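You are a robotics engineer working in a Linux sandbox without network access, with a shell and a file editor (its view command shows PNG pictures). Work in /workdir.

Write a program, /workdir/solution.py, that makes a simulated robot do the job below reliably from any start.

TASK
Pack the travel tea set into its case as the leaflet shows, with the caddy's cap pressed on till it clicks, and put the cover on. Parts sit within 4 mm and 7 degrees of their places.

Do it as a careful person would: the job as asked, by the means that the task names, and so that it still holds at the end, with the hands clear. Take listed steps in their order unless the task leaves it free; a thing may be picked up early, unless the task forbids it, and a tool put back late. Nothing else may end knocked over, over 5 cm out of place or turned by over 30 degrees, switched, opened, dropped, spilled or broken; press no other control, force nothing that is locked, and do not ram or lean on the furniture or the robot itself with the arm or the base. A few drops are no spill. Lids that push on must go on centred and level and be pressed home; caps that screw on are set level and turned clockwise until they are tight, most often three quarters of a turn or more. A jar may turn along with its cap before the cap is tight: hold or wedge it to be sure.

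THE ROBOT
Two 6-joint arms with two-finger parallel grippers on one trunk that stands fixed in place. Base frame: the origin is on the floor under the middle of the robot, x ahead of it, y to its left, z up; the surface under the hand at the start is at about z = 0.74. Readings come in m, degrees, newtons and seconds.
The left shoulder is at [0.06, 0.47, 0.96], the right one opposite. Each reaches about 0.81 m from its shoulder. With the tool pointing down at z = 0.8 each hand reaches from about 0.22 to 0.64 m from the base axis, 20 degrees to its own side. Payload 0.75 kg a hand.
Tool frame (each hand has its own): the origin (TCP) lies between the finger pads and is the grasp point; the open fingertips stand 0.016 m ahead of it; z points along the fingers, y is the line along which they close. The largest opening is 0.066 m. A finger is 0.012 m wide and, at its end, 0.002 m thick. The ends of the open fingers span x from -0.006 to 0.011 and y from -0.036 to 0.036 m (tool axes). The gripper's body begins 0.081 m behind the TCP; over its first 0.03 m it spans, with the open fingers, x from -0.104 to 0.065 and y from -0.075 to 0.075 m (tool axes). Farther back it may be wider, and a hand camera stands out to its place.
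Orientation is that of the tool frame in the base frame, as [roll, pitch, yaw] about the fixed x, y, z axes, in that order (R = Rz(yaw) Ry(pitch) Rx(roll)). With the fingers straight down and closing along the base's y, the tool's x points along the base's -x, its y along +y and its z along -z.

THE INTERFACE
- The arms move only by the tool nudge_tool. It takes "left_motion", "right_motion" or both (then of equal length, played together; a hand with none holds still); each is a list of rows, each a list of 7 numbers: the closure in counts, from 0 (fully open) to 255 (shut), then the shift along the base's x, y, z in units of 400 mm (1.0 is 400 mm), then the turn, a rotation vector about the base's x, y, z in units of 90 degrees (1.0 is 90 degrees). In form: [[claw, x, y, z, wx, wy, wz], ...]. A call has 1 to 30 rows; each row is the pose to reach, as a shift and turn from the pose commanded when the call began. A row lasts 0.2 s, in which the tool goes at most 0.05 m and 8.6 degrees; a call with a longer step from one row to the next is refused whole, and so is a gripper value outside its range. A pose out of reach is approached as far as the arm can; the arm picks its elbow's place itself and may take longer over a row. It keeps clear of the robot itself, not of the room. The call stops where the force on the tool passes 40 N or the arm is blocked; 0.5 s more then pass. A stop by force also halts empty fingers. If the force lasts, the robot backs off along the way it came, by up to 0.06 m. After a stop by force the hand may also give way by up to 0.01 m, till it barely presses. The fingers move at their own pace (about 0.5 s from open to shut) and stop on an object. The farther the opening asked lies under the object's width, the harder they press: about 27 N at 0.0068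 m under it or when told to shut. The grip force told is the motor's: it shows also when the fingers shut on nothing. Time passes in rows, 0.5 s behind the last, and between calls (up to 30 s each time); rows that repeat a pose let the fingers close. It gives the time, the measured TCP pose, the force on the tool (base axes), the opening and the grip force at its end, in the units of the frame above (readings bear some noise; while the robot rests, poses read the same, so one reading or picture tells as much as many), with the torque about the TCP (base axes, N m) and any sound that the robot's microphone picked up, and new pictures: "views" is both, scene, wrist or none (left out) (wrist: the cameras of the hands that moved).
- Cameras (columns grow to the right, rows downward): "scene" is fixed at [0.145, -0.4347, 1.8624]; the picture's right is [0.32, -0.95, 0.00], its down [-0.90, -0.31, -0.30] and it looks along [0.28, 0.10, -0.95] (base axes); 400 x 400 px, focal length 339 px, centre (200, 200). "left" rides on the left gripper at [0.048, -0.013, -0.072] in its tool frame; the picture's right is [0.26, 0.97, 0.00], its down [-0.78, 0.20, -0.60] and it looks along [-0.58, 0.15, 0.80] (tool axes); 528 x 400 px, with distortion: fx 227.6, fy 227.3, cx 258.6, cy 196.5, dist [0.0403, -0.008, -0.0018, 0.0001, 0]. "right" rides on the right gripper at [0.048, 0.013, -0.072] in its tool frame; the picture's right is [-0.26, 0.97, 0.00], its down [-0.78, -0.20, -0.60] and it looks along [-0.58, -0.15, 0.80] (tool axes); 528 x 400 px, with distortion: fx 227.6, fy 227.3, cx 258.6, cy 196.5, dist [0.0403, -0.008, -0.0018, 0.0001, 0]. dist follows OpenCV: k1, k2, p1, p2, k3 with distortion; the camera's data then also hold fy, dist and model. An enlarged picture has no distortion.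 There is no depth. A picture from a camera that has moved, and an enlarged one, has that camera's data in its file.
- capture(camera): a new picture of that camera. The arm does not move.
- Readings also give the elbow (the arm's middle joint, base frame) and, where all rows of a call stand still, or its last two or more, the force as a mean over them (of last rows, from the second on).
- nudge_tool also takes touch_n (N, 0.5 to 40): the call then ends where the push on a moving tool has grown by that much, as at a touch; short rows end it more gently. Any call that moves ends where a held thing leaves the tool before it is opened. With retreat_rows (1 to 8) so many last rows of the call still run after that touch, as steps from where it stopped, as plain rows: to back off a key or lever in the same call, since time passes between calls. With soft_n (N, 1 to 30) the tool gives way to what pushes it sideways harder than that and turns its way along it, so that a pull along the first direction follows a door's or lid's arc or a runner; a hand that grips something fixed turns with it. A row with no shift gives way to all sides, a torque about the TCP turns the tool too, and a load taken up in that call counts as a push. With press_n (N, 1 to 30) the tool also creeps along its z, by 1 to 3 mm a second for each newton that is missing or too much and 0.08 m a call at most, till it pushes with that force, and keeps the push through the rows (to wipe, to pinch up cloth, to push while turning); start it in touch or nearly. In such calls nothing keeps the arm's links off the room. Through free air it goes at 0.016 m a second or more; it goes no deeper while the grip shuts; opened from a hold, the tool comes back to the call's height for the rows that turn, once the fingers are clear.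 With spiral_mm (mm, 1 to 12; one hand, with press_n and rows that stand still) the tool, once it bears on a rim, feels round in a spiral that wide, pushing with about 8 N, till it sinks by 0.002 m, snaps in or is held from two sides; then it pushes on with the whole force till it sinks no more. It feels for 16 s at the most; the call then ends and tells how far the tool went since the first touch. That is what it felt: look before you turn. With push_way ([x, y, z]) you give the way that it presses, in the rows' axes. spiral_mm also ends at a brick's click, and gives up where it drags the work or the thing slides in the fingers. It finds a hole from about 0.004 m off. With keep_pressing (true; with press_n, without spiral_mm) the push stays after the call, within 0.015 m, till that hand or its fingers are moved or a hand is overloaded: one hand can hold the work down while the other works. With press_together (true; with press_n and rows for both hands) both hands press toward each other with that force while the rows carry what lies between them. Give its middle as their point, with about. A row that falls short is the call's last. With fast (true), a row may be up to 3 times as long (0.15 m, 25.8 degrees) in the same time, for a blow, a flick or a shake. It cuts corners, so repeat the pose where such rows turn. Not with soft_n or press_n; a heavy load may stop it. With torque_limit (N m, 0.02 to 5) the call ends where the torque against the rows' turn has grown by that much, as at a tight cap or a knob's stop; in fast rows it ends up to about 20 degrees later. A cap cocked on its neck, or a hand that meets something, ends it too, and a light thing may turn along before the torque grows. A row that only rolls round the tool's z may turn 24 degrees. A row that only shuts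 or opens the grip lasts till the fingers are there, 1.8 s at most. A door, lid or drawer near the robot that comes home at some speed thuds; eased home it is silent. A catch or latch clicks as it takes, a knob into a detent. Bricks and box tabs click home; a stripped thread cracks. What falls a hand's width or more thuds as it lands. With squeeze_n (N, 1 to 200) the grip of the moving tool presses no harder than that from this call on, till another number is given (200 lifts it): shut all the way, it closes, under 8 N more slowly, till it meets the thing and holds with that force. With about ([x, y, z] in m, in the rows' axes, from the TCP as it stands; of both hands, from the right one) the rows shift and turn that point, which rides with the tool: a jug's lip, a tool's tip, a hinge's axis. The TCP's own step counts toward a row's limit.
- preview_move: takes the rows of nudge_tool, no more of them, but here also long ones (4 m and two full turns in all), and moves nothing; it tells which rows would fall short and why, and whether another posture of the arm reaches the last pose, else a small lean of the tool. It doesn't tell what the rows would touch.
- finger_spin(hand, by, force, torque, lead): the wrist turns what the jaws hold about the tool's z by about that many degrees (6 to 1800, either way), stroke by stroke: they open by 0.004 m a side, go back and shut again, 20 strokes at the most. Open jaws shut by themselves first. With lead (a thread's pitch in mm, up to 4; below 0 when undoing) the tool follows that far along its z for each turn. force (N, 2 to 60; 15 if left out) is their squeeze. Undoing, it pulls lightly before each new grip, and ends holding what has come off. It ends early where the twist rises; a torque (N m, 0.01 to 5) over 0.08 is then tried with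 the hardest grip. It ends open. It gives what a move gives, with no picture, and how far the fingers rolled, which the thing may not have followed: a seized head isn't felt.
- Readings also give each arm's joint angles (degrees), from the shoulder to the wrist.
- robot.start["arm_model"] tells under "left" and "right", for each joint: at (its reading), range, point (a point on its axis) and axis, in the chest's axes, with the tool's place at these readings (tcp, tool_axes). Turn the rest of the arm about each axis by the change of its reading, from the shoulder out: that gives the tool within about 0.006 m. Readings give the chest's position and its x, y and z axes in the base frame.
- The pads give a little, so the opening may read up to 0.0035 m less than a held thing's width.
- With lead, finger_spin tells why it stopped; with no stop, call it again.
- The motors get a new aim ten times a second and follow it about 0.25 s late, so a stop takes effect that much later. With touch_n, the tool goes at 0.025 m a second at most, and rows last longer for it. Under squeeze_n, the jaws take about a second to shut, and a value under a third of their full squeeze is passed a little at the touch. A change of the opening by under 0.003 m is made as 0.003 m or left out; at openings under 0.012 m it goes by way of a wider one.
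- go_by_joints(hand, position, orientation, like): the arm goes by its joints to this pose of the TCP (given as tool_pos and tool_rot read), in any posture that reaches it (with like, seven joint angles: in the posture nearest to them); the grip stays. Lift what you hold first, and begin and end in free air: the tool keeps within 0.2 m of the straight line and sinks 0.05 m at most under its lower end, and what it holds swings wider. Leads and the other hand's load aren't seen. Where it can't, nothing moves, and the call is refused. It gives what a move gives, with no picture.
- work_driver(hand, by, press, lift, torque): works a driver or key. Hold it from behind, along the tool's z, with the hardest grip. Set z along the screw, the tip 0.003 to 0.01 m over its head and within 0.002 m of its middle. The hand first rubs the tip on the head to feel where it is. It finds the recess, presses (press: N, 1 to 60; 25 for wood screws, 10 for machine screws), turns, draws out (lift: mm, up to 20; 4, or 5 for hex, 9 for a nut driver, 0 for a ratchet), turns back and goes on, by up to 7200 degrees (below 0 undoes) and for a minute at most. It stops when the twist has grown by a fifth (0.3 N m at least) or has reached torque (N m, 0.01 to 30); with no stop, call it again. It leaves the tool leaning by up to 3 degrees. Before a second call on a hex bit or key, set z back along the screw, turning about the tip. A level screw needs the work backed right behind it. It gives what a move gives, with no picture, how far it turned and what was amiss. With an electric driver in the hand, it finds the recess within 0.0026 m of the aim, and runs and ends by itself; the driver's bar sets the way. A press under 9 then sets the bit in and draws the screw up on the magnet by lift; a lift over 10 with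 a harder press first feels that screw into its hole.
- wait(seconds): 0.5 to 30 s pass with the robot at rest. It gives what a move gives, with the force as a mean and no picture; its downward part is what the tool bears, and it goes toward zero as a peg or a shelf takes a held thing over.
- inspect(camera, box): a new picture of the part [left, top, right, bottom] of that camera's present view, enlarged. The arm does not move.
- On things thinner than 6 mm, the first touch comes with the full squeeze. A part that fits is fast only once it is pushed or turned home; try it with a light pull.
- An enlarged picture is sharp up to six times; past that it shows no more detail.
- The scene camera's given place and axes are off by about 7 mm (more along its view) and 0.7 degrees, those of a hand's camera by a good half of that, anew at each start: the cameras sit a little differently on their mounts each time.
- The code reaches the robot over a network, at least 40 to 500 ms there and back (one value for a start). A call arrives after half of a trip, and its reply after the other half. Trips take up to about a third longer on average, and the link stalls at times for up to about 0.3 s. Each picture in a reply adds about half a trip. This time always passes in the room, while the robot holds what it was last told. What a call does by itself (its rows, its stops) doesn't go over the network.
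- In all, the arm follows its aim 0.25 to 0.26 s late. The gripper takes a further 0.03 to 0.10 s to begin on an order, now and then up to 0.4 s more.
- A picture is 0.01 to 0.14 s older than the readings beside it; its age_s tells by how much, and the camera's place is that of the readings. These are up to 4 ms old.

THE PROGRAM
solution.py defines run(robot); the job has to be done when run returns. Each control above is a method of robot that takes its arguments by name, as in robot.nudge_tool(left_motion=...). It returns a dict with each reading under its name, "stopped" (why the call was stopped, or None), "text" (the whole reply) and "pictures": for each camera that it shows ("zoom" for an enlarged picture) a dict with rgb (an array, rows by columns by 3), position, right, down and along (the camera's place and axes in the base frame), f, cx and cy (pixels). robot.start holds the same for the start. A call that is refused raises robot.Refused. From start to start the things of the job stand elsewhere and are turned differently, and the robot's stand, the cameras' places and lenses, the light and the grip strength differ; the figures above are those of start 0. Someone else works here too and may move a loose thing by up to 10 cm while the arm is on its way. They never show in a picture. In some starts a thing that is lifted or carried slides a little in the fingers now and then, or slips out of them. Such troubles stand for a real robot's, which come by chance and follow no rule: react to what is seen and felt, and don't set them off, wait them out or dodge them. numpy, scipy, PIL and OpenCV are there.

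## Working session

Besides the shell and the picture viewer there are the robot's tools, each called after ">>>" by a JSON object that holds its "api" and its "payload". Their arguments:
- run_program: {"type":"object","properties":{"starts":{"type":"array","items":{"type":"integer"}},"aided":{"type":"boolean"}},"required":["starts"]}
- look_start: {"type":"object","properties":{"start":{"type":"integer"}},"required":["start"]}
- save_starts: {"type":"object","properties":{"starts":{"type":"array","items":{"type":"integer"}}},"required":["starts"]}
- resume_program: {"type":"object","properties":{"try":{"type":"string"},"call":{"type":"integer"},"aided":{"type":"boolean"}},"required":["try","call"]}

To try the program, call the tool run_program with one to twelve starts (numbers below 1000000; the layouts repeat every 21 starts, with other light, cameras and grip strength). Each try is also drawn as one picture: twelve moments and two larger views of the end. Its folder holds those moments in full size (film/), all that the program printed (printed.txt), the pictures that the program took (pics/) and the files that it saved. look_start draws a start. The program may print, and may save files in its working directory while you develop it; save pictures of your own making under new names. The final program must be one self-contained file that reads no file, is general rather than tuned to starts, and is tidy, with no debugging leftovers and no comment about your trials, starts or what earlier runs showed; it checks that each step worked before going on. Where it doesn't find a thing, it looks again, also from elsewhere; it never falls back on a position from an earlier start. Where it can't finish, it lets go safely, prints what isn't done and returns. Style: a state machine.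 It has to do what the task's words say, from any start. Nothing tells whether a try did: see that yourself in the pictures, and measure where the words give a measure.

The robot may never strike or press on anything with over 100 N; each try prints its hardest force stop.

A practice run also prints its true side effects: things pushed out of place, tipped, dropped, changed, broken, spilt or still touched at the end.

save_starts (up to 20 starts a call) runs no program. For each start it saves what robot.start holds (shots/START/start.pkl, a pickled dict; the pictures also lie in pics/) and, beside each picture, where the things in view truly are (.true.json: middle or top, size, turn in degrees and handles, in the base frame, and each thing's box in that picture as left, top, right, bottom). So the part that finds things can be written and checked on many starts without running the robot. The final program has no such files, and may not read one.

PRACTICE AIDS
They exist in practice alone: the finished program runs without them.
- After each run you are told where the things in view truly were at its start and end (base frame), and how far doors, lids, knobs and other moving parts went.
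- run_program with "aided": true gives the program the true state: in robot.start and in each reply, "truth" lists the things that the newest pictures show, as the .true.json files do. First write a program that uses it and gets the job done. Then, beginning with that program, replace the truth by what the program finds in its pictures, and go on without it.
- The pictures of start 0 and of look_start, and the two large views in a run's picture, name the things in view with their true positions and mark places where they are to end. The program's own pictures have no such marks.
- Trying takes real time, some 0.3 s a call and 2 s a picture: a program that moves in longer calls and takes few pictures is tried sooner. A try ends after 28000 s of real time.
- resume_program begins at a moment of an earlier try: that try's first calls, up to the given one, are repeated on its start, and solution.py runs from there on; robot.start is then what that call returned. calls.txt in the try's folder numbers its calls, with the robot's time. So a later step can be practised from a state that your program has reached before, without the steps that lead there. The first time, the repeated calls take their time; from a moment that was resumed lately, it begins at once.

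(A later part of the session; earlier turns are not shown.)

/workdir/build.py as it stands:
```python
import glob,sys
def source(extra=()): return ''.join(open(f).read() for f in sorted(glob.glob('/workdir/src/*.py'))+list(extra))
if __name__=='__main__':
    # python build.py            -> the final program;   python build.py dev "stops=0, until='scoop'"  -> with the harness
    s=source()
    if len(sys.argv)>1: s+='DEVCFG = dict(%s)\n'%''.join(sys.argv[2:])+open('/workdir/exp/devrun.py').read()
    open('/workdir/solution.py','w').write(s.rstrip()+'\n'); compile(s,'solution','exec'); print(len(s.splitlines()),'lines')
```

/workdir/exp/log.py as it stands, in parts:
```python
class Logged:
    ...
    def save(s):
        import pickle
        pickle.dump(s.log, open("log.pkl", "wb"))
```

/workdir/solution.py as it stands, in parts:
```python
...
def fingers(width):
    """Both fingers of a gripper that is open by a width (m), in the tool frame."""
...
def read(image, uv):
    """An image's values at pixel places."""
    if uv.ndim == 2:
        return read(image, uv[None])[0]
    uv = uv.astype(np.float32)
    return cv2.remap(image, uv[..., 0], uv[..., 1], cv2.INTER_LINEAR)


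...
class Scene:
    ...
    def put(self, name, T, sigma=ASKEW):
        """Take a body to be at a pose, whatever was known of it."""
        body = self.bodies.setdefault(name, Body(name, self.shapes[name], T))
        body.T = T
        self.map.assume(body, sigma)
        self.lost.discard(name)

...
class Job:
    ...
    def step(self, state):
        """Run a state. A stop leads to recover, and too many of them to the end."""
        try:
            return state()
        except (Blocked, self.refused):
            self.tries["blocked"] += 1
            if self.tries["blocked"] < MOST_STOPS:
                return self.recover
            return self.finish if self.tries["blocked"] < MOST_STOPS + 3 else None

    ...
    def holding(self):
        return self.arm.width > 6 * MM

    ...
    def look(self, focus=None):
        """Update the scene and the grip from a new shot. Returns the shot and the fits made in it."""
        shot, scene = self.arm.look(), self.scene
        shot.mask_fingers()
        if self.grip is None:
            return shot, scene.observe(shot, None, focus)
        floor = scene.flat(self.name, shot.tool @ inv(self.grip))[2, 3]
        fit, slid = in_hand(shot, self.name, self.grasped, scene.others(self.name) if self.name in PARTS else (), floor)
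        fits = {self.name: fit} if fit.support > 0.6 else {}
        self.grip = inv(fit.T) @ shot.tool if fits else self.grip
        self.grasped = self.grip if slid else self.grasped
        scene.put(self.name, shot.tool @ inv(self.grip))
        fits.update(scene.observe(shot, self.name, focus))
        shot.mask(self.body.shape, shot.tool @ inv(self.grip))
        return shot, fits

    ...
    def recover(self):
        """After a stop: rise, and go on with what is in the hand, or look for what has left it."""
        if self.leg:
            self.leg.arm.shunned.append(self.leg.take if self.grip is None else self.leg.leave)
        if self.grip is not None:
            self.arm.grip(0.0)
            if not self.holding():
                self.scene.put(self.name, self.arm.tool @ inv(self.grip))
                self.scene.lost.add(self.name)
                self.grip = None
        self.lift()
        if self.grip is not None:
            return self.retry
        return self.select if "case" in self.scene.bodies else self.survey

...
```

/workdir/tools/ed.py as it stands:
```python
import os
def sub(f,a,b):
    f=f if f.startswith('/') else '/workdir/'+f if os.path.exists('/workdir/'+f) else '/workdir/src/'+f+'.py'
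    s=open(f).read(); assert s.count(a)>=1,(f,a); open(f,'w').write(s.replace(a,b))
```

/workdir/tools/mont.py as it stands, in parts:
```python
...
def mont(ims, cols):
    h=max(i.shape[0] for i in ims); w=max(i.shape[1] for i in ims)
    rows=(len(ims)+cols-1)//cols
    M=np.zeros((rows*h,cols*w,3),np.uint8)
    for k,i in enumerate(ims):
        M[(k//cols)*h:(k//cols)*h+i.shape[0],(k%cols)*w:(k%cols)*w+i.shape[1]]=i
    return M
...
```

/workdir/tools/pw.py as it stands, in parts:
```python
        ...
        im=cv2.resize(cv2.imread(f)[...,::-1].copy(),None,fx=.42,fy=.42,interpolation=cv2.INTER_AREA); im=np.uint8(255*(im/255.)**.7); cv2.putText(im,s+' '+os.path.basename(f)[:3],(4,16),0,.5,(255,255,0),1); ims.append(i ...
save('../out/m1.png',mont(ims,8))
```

View /workdir/out/m1.png

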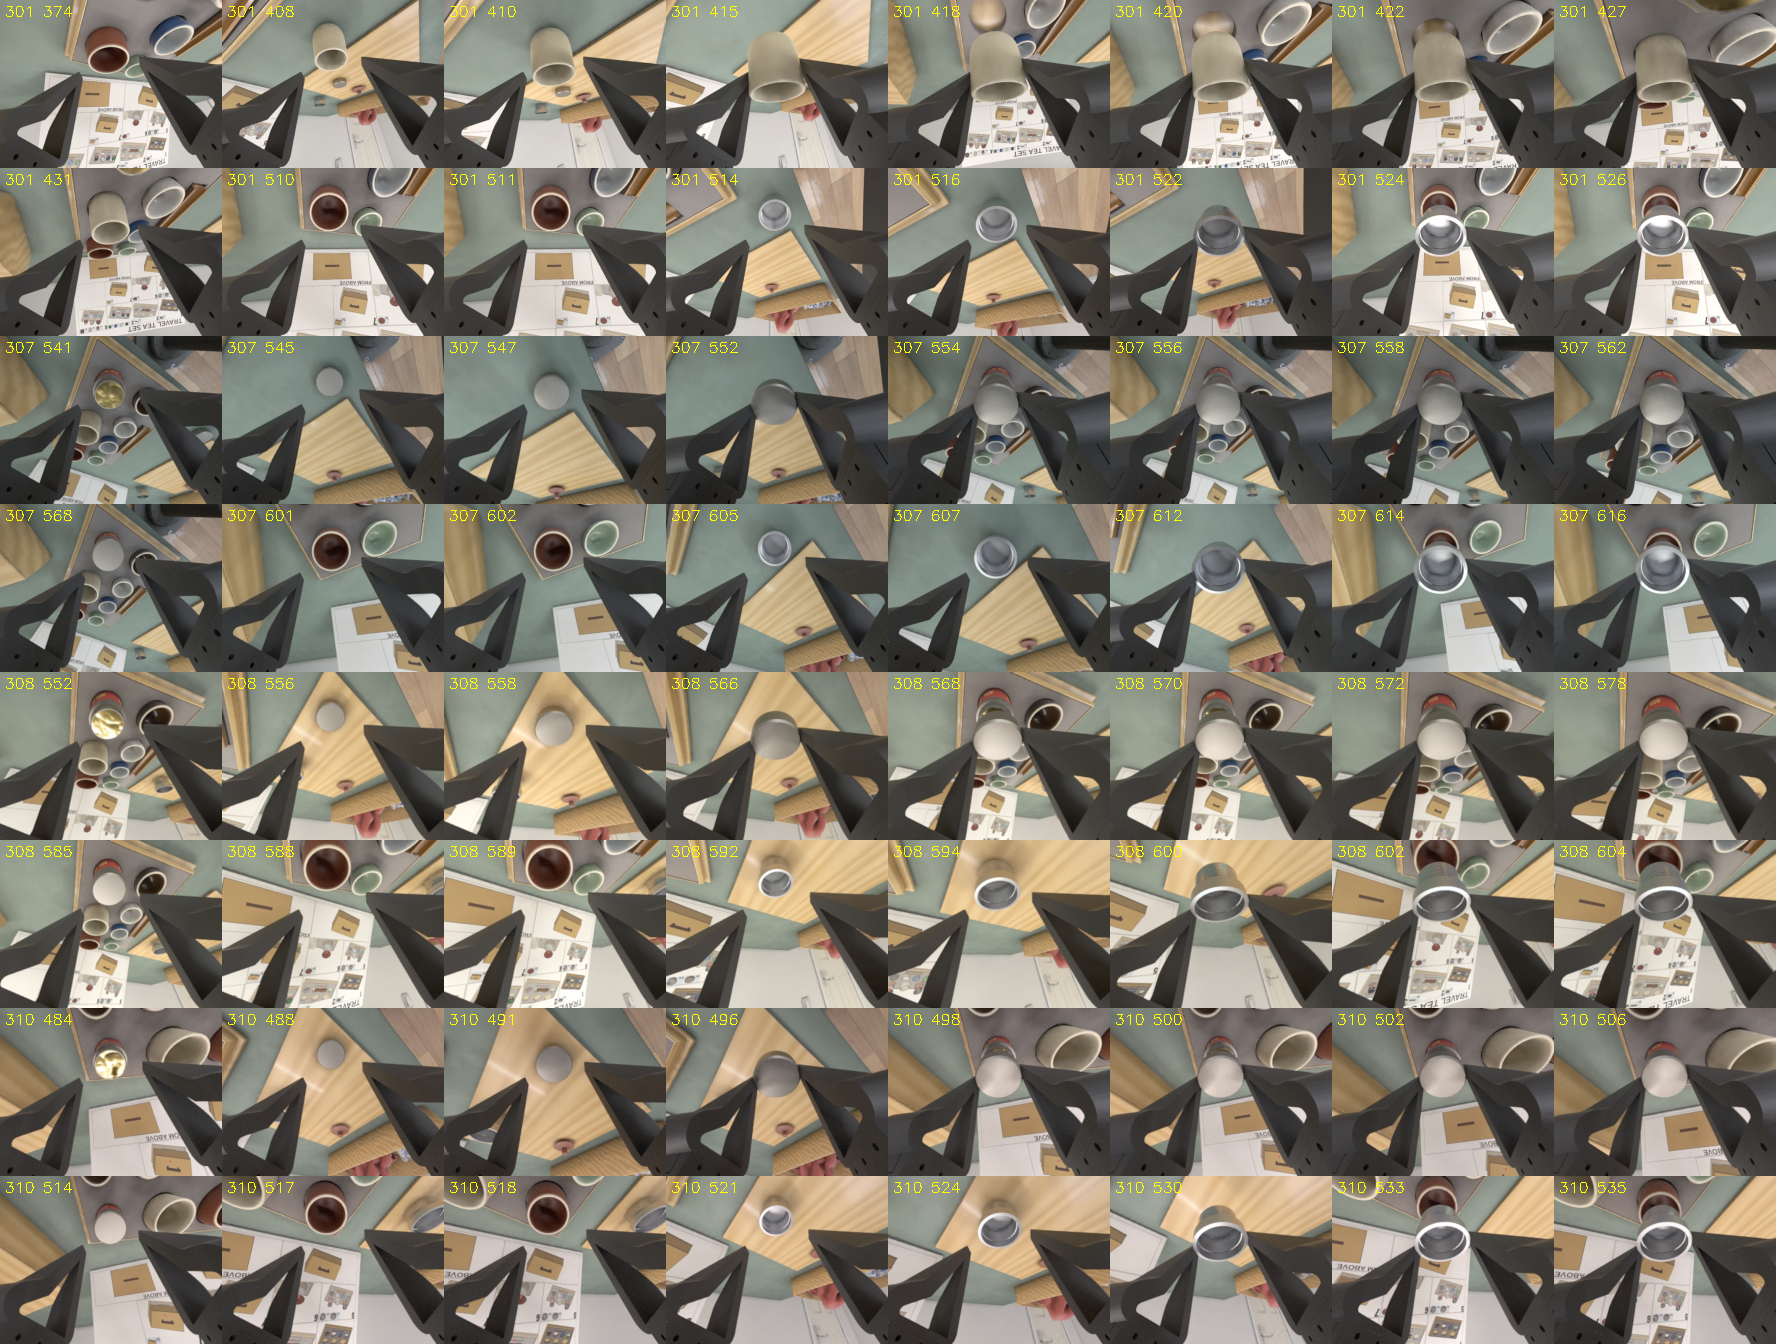

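```bash
cd /workdir/tools; ls ../runs/031_start301/pics/*.png | sed 's/.*\///' | sort -n | awk -F_ '$1>480 && $1<512' | tr '\n' ' '; python - <<'E'
import glob,os; from dev import *
def pic(s,n):
    f=glob.glob(f'/workdir/runs/031_start{s}/pics/{n}_*.png')[0]; im=np.uint8(255*(cv2.imread(f)[...,::-1]/255.)**.7); cv2.putText(im,f'{s} {n}',(4,16),0,.5,(255,255,0),1); return im
def nums(s,a,b,h=''): return [n for n in sorted(int(os.path.basename(f).split('_')[0]) for f in glob.glob(f'/workdir/runs/031_start{s}/pics/*{h}.png')) if a<n<b]
ims=[pic(301,nums(301,440,510,'left')[-1])]
for k in (9,10):
    f=sorted(glob.glob('/workdir/runs/031_start310/film/*.png'))[k]; ims.append(cv2.resize(cv2.imread(f)[...,::-1].copy(),(528,400)))
save('../out/m1.png',mont(ims,3))
E
cat ../runs/031_start301/pics/604_right.json | head -c 600
```

```text
481_left.png 486_left.png 488_left.png 493_left.png 495_left.png 497_left.png 503_left.png 510_right.png 511_right.png {"position": [0.4319, -0.0826, 0.9797], "right": [0.4068, 0.9135, -0.0033], "down": [0.7319, -0.3237, 0.5998], "along": [0.5469, -0.2463, -0.8002], "f": 227.6, "cx": 258.6, "cy": 196.5, "fy": 227.3, "dist": [0.0403, -0.008, -0.0018, 0.0001, 0], "model": "radial", "age_s": 0.047}
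```

View /workdir/out/m1.png

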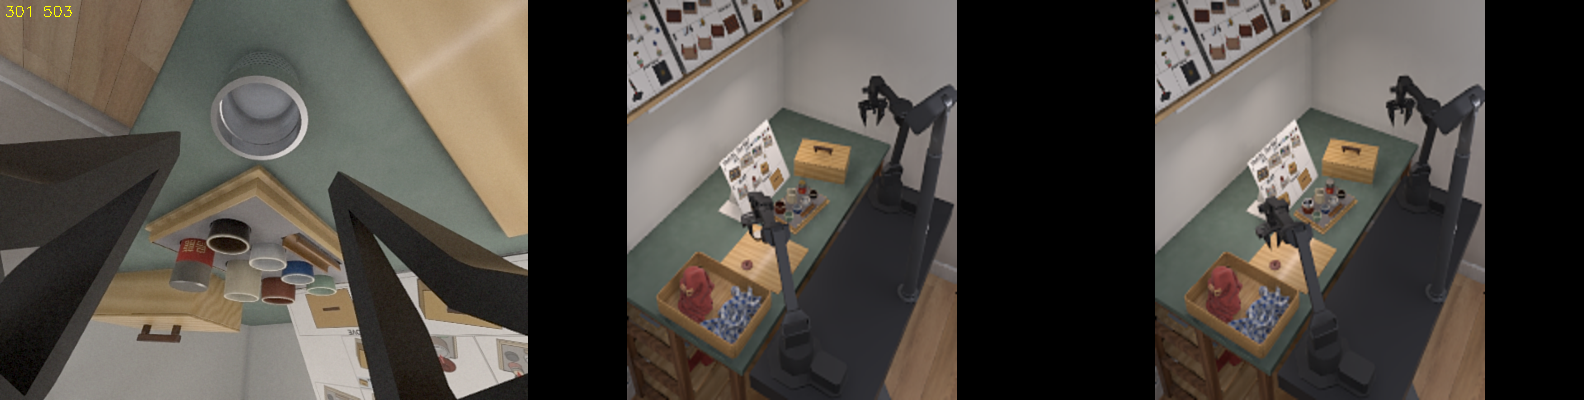

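```bash
cd /workdir/tools; python - <<'E'
from ed import *
sub('h_job','''        except (Blocked, self.refused):
            self.tries["blocked"] += 1
''','''        except (Blocked, self.refused) as stop:
            print(f"Held up: {stop}")
            self.tries["blocked"] += 1
''')
sub('h_job','''        self.grasped = self.grip if slid else self.grasped
''','''        if slid:
            print(f"The {self.name} has slid in the fingers.")
            self.grasped = self.grip
''')
sub('h_job','''            if not self.holding():
                self.scene.put(''','''            if not self.holding():
                print(f"The {self.name} has slipped out of the fingers.")
                self.scene.put(''')
E
cd ..; python build.py; grep -n "#" solution.py | grep -v "^[0-9]*:\s*# ---" | cut -c1-170; sed -n 100,160p src/a_core.py; cat src/d_map.py
```

```text
2006 lines
125:REACH = 0.6  # from the shoulder to the wrist
126:# Plans keep within these joint angles; corrections may pass them by the slack.
282:# A colour is log green, log red less that, and log blue less that, all against the fingers' grey.
283:# A paint is a mean colour and its standard deviations.
304:# A side that is turned upward catches more light.
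387:# The case as the leaflet shows it: heights of its foam and its floor, and x, y and radius of each pocket.
417:# Where each thing belongs: on what, at which place in that, and how far it has to go in.
424:# A finger in the tool frame: the x of its middle, the z of its tip, and the corners of its blade and its flange.
472:LIP_LIGHT = np.float32([0.3, 0.45, 0.75])  # how much red, green and blue tell a lip from what is beside it
954:# Ranges of x and y in which things are looked for first.
960:ROLLS = (0, -20, 20, -42, 42)  # how the scoop may lie
1318:# Height of the grip on the thing, how far the fingertips reach past it, width there, opening to go in.
1323:TRANSIT = TABLE + 0.086  # the height that clears all the parts, packed or not
1324:BACK_OFF = 0.075  # how far from a thing the hand begins to go straight in
1325:LET_GO = 0.012  # how far the fingers open to let go
1326:RELAY = 3.0  # the cost of setting a thing down on the way
1368:# The robot's own stand, and points on the hand behind the fingers.
1581:# Hand poses for a look at the whole worktop: x, y, z, azimuth and tilt of the fingers.
1589:# The leaflet's steps. Within one of them the order is free.
1606:        # While a thing is held: the tool's pose in its frame as last seen, and as when it last lay firm.
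    rotvec = Rotation.from_matrix(B[:3, :3] @ A[:3, :3].T).as_rotvec()
    return pose(Rotation.from_rotvec(share * rotvec).as_matrix() @ A[:3, :3],
                A[:3, 3] + share * (B[:3, 3] - A[:3, 3]))


def spread(shift, tilt, spin=None, rise=None):
    """Standard deviations of a pose in its own axes, from millimetres and degrees."""
    return np.array([shift * MM, shift * MM, (shift if rise is None else rise) * MM,
                     tilt * DEG, tilt * DEG, (tilt if spin is None else spin) * DEG])


def twists(axes, points, T):
    """How a pose moves, in its own axes, when turned about each of some axes."""
    return np.c_[np.cross(axes, T[:3, 3] - points) @ T[:3, :3], axes @ T[:3, :3]].T


def frame_twists(frame, T):
    """How a pose moves, in its own axes, when shifted along and turned about a frame's axes."""
    slides = np.r_[T[:3, :3].T @ frame[:3, :3], np.zeros((3, 3))]
    return np.c_[slides, twists(frame[:3, :3].T, frame[:3, 3], T)]


# ---------------------------------------------------------------- arm kinematics

UPPER_ARM, FOREARM, HAND_LENGTH, ELBOW_SET = 0.30594, 0.3, 0.1997, np.arctan2(0.06, 0.3)
REACH = 0.6  # from the shoulder to the wrist
# Plans keep within these joint angles; corrections may pass them by the slack.
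JOINT_LOW = np.array([-110, -70, 27.3, -110, 14, -168]) * DEG
JOINT_HIGH = np.array([110, 71.2, 160, 110, 120, 168]) * DEG
JOINT_SLACK = np.array([5, 5, 6.5, 10, 6, 6]) * DEG


def chain(base, q):
    """Tool pose, joint axes and points on them for waist, shoulder, elbow and three wrist angles."""
    q = np.moveaxis(np.asarray(q), -1, 0)
    shoulder, waist = base[:3, 3], base[:3, :3] @ turn(2, q[0])
    elbow = shoulder + UPPER_ARM * (waist @ turn(1, q[1] + ELBOW_SET))[..., 2]
    forearm = waist @ turn(1, q[1] + q[2])
    wrist = elbow + FOREARM * forearm[..., 2]
    rolled = forearm @ turn(2, q[3])
    R = rolled @ turn(1, q[4]) @ turn(2, q[5])
    axes = [waist[..., 2], waist[..., 1], waist[..., 1], forearm[..., 2], rolled[..., 1], R[..., 2]]
    points = [shoulder + 0 * elbow, shoulder + 0 * elbow, elbow, wrist, wrist, wrist]
    return pose(R, wrist + HAND_LENGTH * R[..., 2]), np.stack(axes, -2), np.stack(points, -2)


def joints(base, T):
    """Elbow-up joint angles for tool poses; a pose out of reach gives a straight elbow."""
    T = inv(base) @ T
    R = T[..., :3, :3]
    d = T[..., :3, 3] - HAND_LENGTH * R[..., 2]
    far = norm(d, axis=-1)
    waist = np.arctan2(d[..., 1], d[..., 0])
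    bend = np.arccos(np.clip((far ** 2 - UPPER_ARM ** 2 - FOREARM ** 2) / (2 * UPPER_ARM * FOREARM), -1, 1))
    upper = (np.arctan2(norm(d[..., :2], axis=-1), d[..., 2])
             - np.arctan2(FOREARM * np.sin(bend), UPPER_ARM + FOREARM * np.cos(bend)))
    M = np.swapaxes(turn(2, waist) @ turn(1, upper + bend), -1, -2) @ R
    return np.stack([waist, upper - ELBOW_SET, bend + ELBOW_SET, np.arctan2(M[..., 1, 2], M[..., 0, 2]),
                     np.arccos(np.clip(M[..., 2, 2], -1, 1)), np.arctan2(M[..., 2, 1], -M[..., 2, 0])], -1)


# ---------------------------------------------------------------- the map and the arms' calibration

JOINT_DOUBT = np.array([1.5, 0.7, 0.7, 3.5, 2.0, 2.0]) * DEG
MOUNT_DOUBT = spread(3.5, 0.45, rise=6.0)
BASE_DOUBT = np.array([5 * MM, 3 * MM, 2.5 * MM, 0.25 * DEG, 0.25 * DEG, 0.25 * DEG])
PLAY_DOUBT = np.array([0.05, 0.07, 0.08, 0.15, 0.15, 0.15]) * DEG
MODEL_DOUBT = spread(0.25, 0.15)


def sighting(shot, body, fit):
    """What a fit tells: a body's pose (or, for None, the hand's own) in the camera's frame, and its weight."""
    information = inv(inv(fit.information + 1e-3 * np.eye(6)) + np.diag(MODEL_DOUBT ** 2))
    return shot, body, inv(shot.camera) @ fit.T, information


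class Map:
    """A filter over the arms' joint offsets, camera mounts and bases, and the bodies' poses.
    Each of these is a key (owner, attribute) with six numbers of doubt."""

    def __init__(self, arms):
        self.mean, self.doubt = {}, np.zeros((0, 0))
        for arm in arms:
            for part, sigma in (("offset", JOINT_DOUBT), ("mount", MOUNT_DOUBT), ("base", BASE_DOUBT)):
                self.assume(arm, sigma, part)

    def assume(self, owner, sigma, part="T"):
        """Forget what was known of a key, and take its present value to be right within sigma."""
        self.mean[owner, part] = getattr(owner, part)
        self.doubt = np.pad(self.doubt, (0, 6 * len(self.mean) - len(self.doubt)))
        slot = 6 * list(self.mean).index((owner, part)) + np.arange(6)
        self.doubt[slot], self.doubt[:, slot] = 0.0, 0.0
        self.doubt[slot, slot] = sigma ** 2

    def loosen(self, body, sigma):
        """Allow for a body having moved by about sigma."""
        slot = 6 * list(self.mean).index((body, "T")) + np.arange(6)
        self.doubt[slot, slot] += sigma ** 2

    def solve(self, sightings, keep=False):
        """Robust least squares over some sightings. Only with keep do they count from now on."""
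        shots = list(dict.fromkeys(entry[0] for entry in sightings))
        mean = {**self.mean, **{(shot, "play"): np.zeros(6) for shot in shots}}
        slot = {key: 6 * i + np.arange(6) for i, key in enumerate(mean)}
        prior = block_diag(inv(self.doubt), *[np.diag(PLAY_DOUBT ** -2.0)] * len(shots))
        for _ in range(3):
            strayed = [log6(inv(value) @ getattr(*key)) if value.ndim == 2 else getattr(*key) - value
                       for key, value in mean.items()]
            H, g = prior.copy(), prior @ np.concatenate(strayed)
            chains = {shot: chain(shot.arm.base, shot.q + shot.arm.offset + shot.play) for shot in shots}
            for shot, body, seen, information in sightings:
                arm, (tool, axes, points) = shot.arm, chains[shot]
                camera, T = tool @ arm.mount, tool if body is None else body.T
                J = {(arm, "mount"): -frame_twists(camera, T)}
                if body is not None:
                    J[arm, "offset"] = J[shot, "play"] = -twists(axes, points, T)
                    J[arm, "base"], J[body, "T"] = -frame_twists(arm.base, T), np.eye(6)
                index, J = np.concatenate([slot[key] for key in J]), np.hstack(list(J.values()))
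                error = log6(inv(camera @ seen) @ T)
                weight = information / np.sqrt(1 + error @ information @ error / 12)
                H[np.ix_(index, index)] += J.T @ weight @ J
                g[index] += J.T @ weight @ error
            for key, step in zip(mean, -np.linalg.solve(H, g).reshape(-1, 6)):
                value = getattr(*key)
                setattr(*key, value @ exp6(step) if value.ndim == 2 else value + step)
        if keep:
            self.mean = {key: getattr(*key) for key in self.mean}
            self.doubt = inv(H)[:len(self.doubt), :len(self.doubt)]
```

```bash
cd /workdir/tools; python - <<'E'
from ed import *
sub('h_job','''        except (Blocked, self.refused) as stop:
''','''        except (Blocked, self.refused, np.linalg.LinAlgError) as stop:
''')
E
cd ..; python build.py; python -m pyflakes solution.py 2>&1 | head; python -c "import ast;ast.parse(open('solution.py').read())"; cp -r src src_032; cp solution.py sol_032.py
```

```text
2006 lines
python3.13: No module named pyflakes
```

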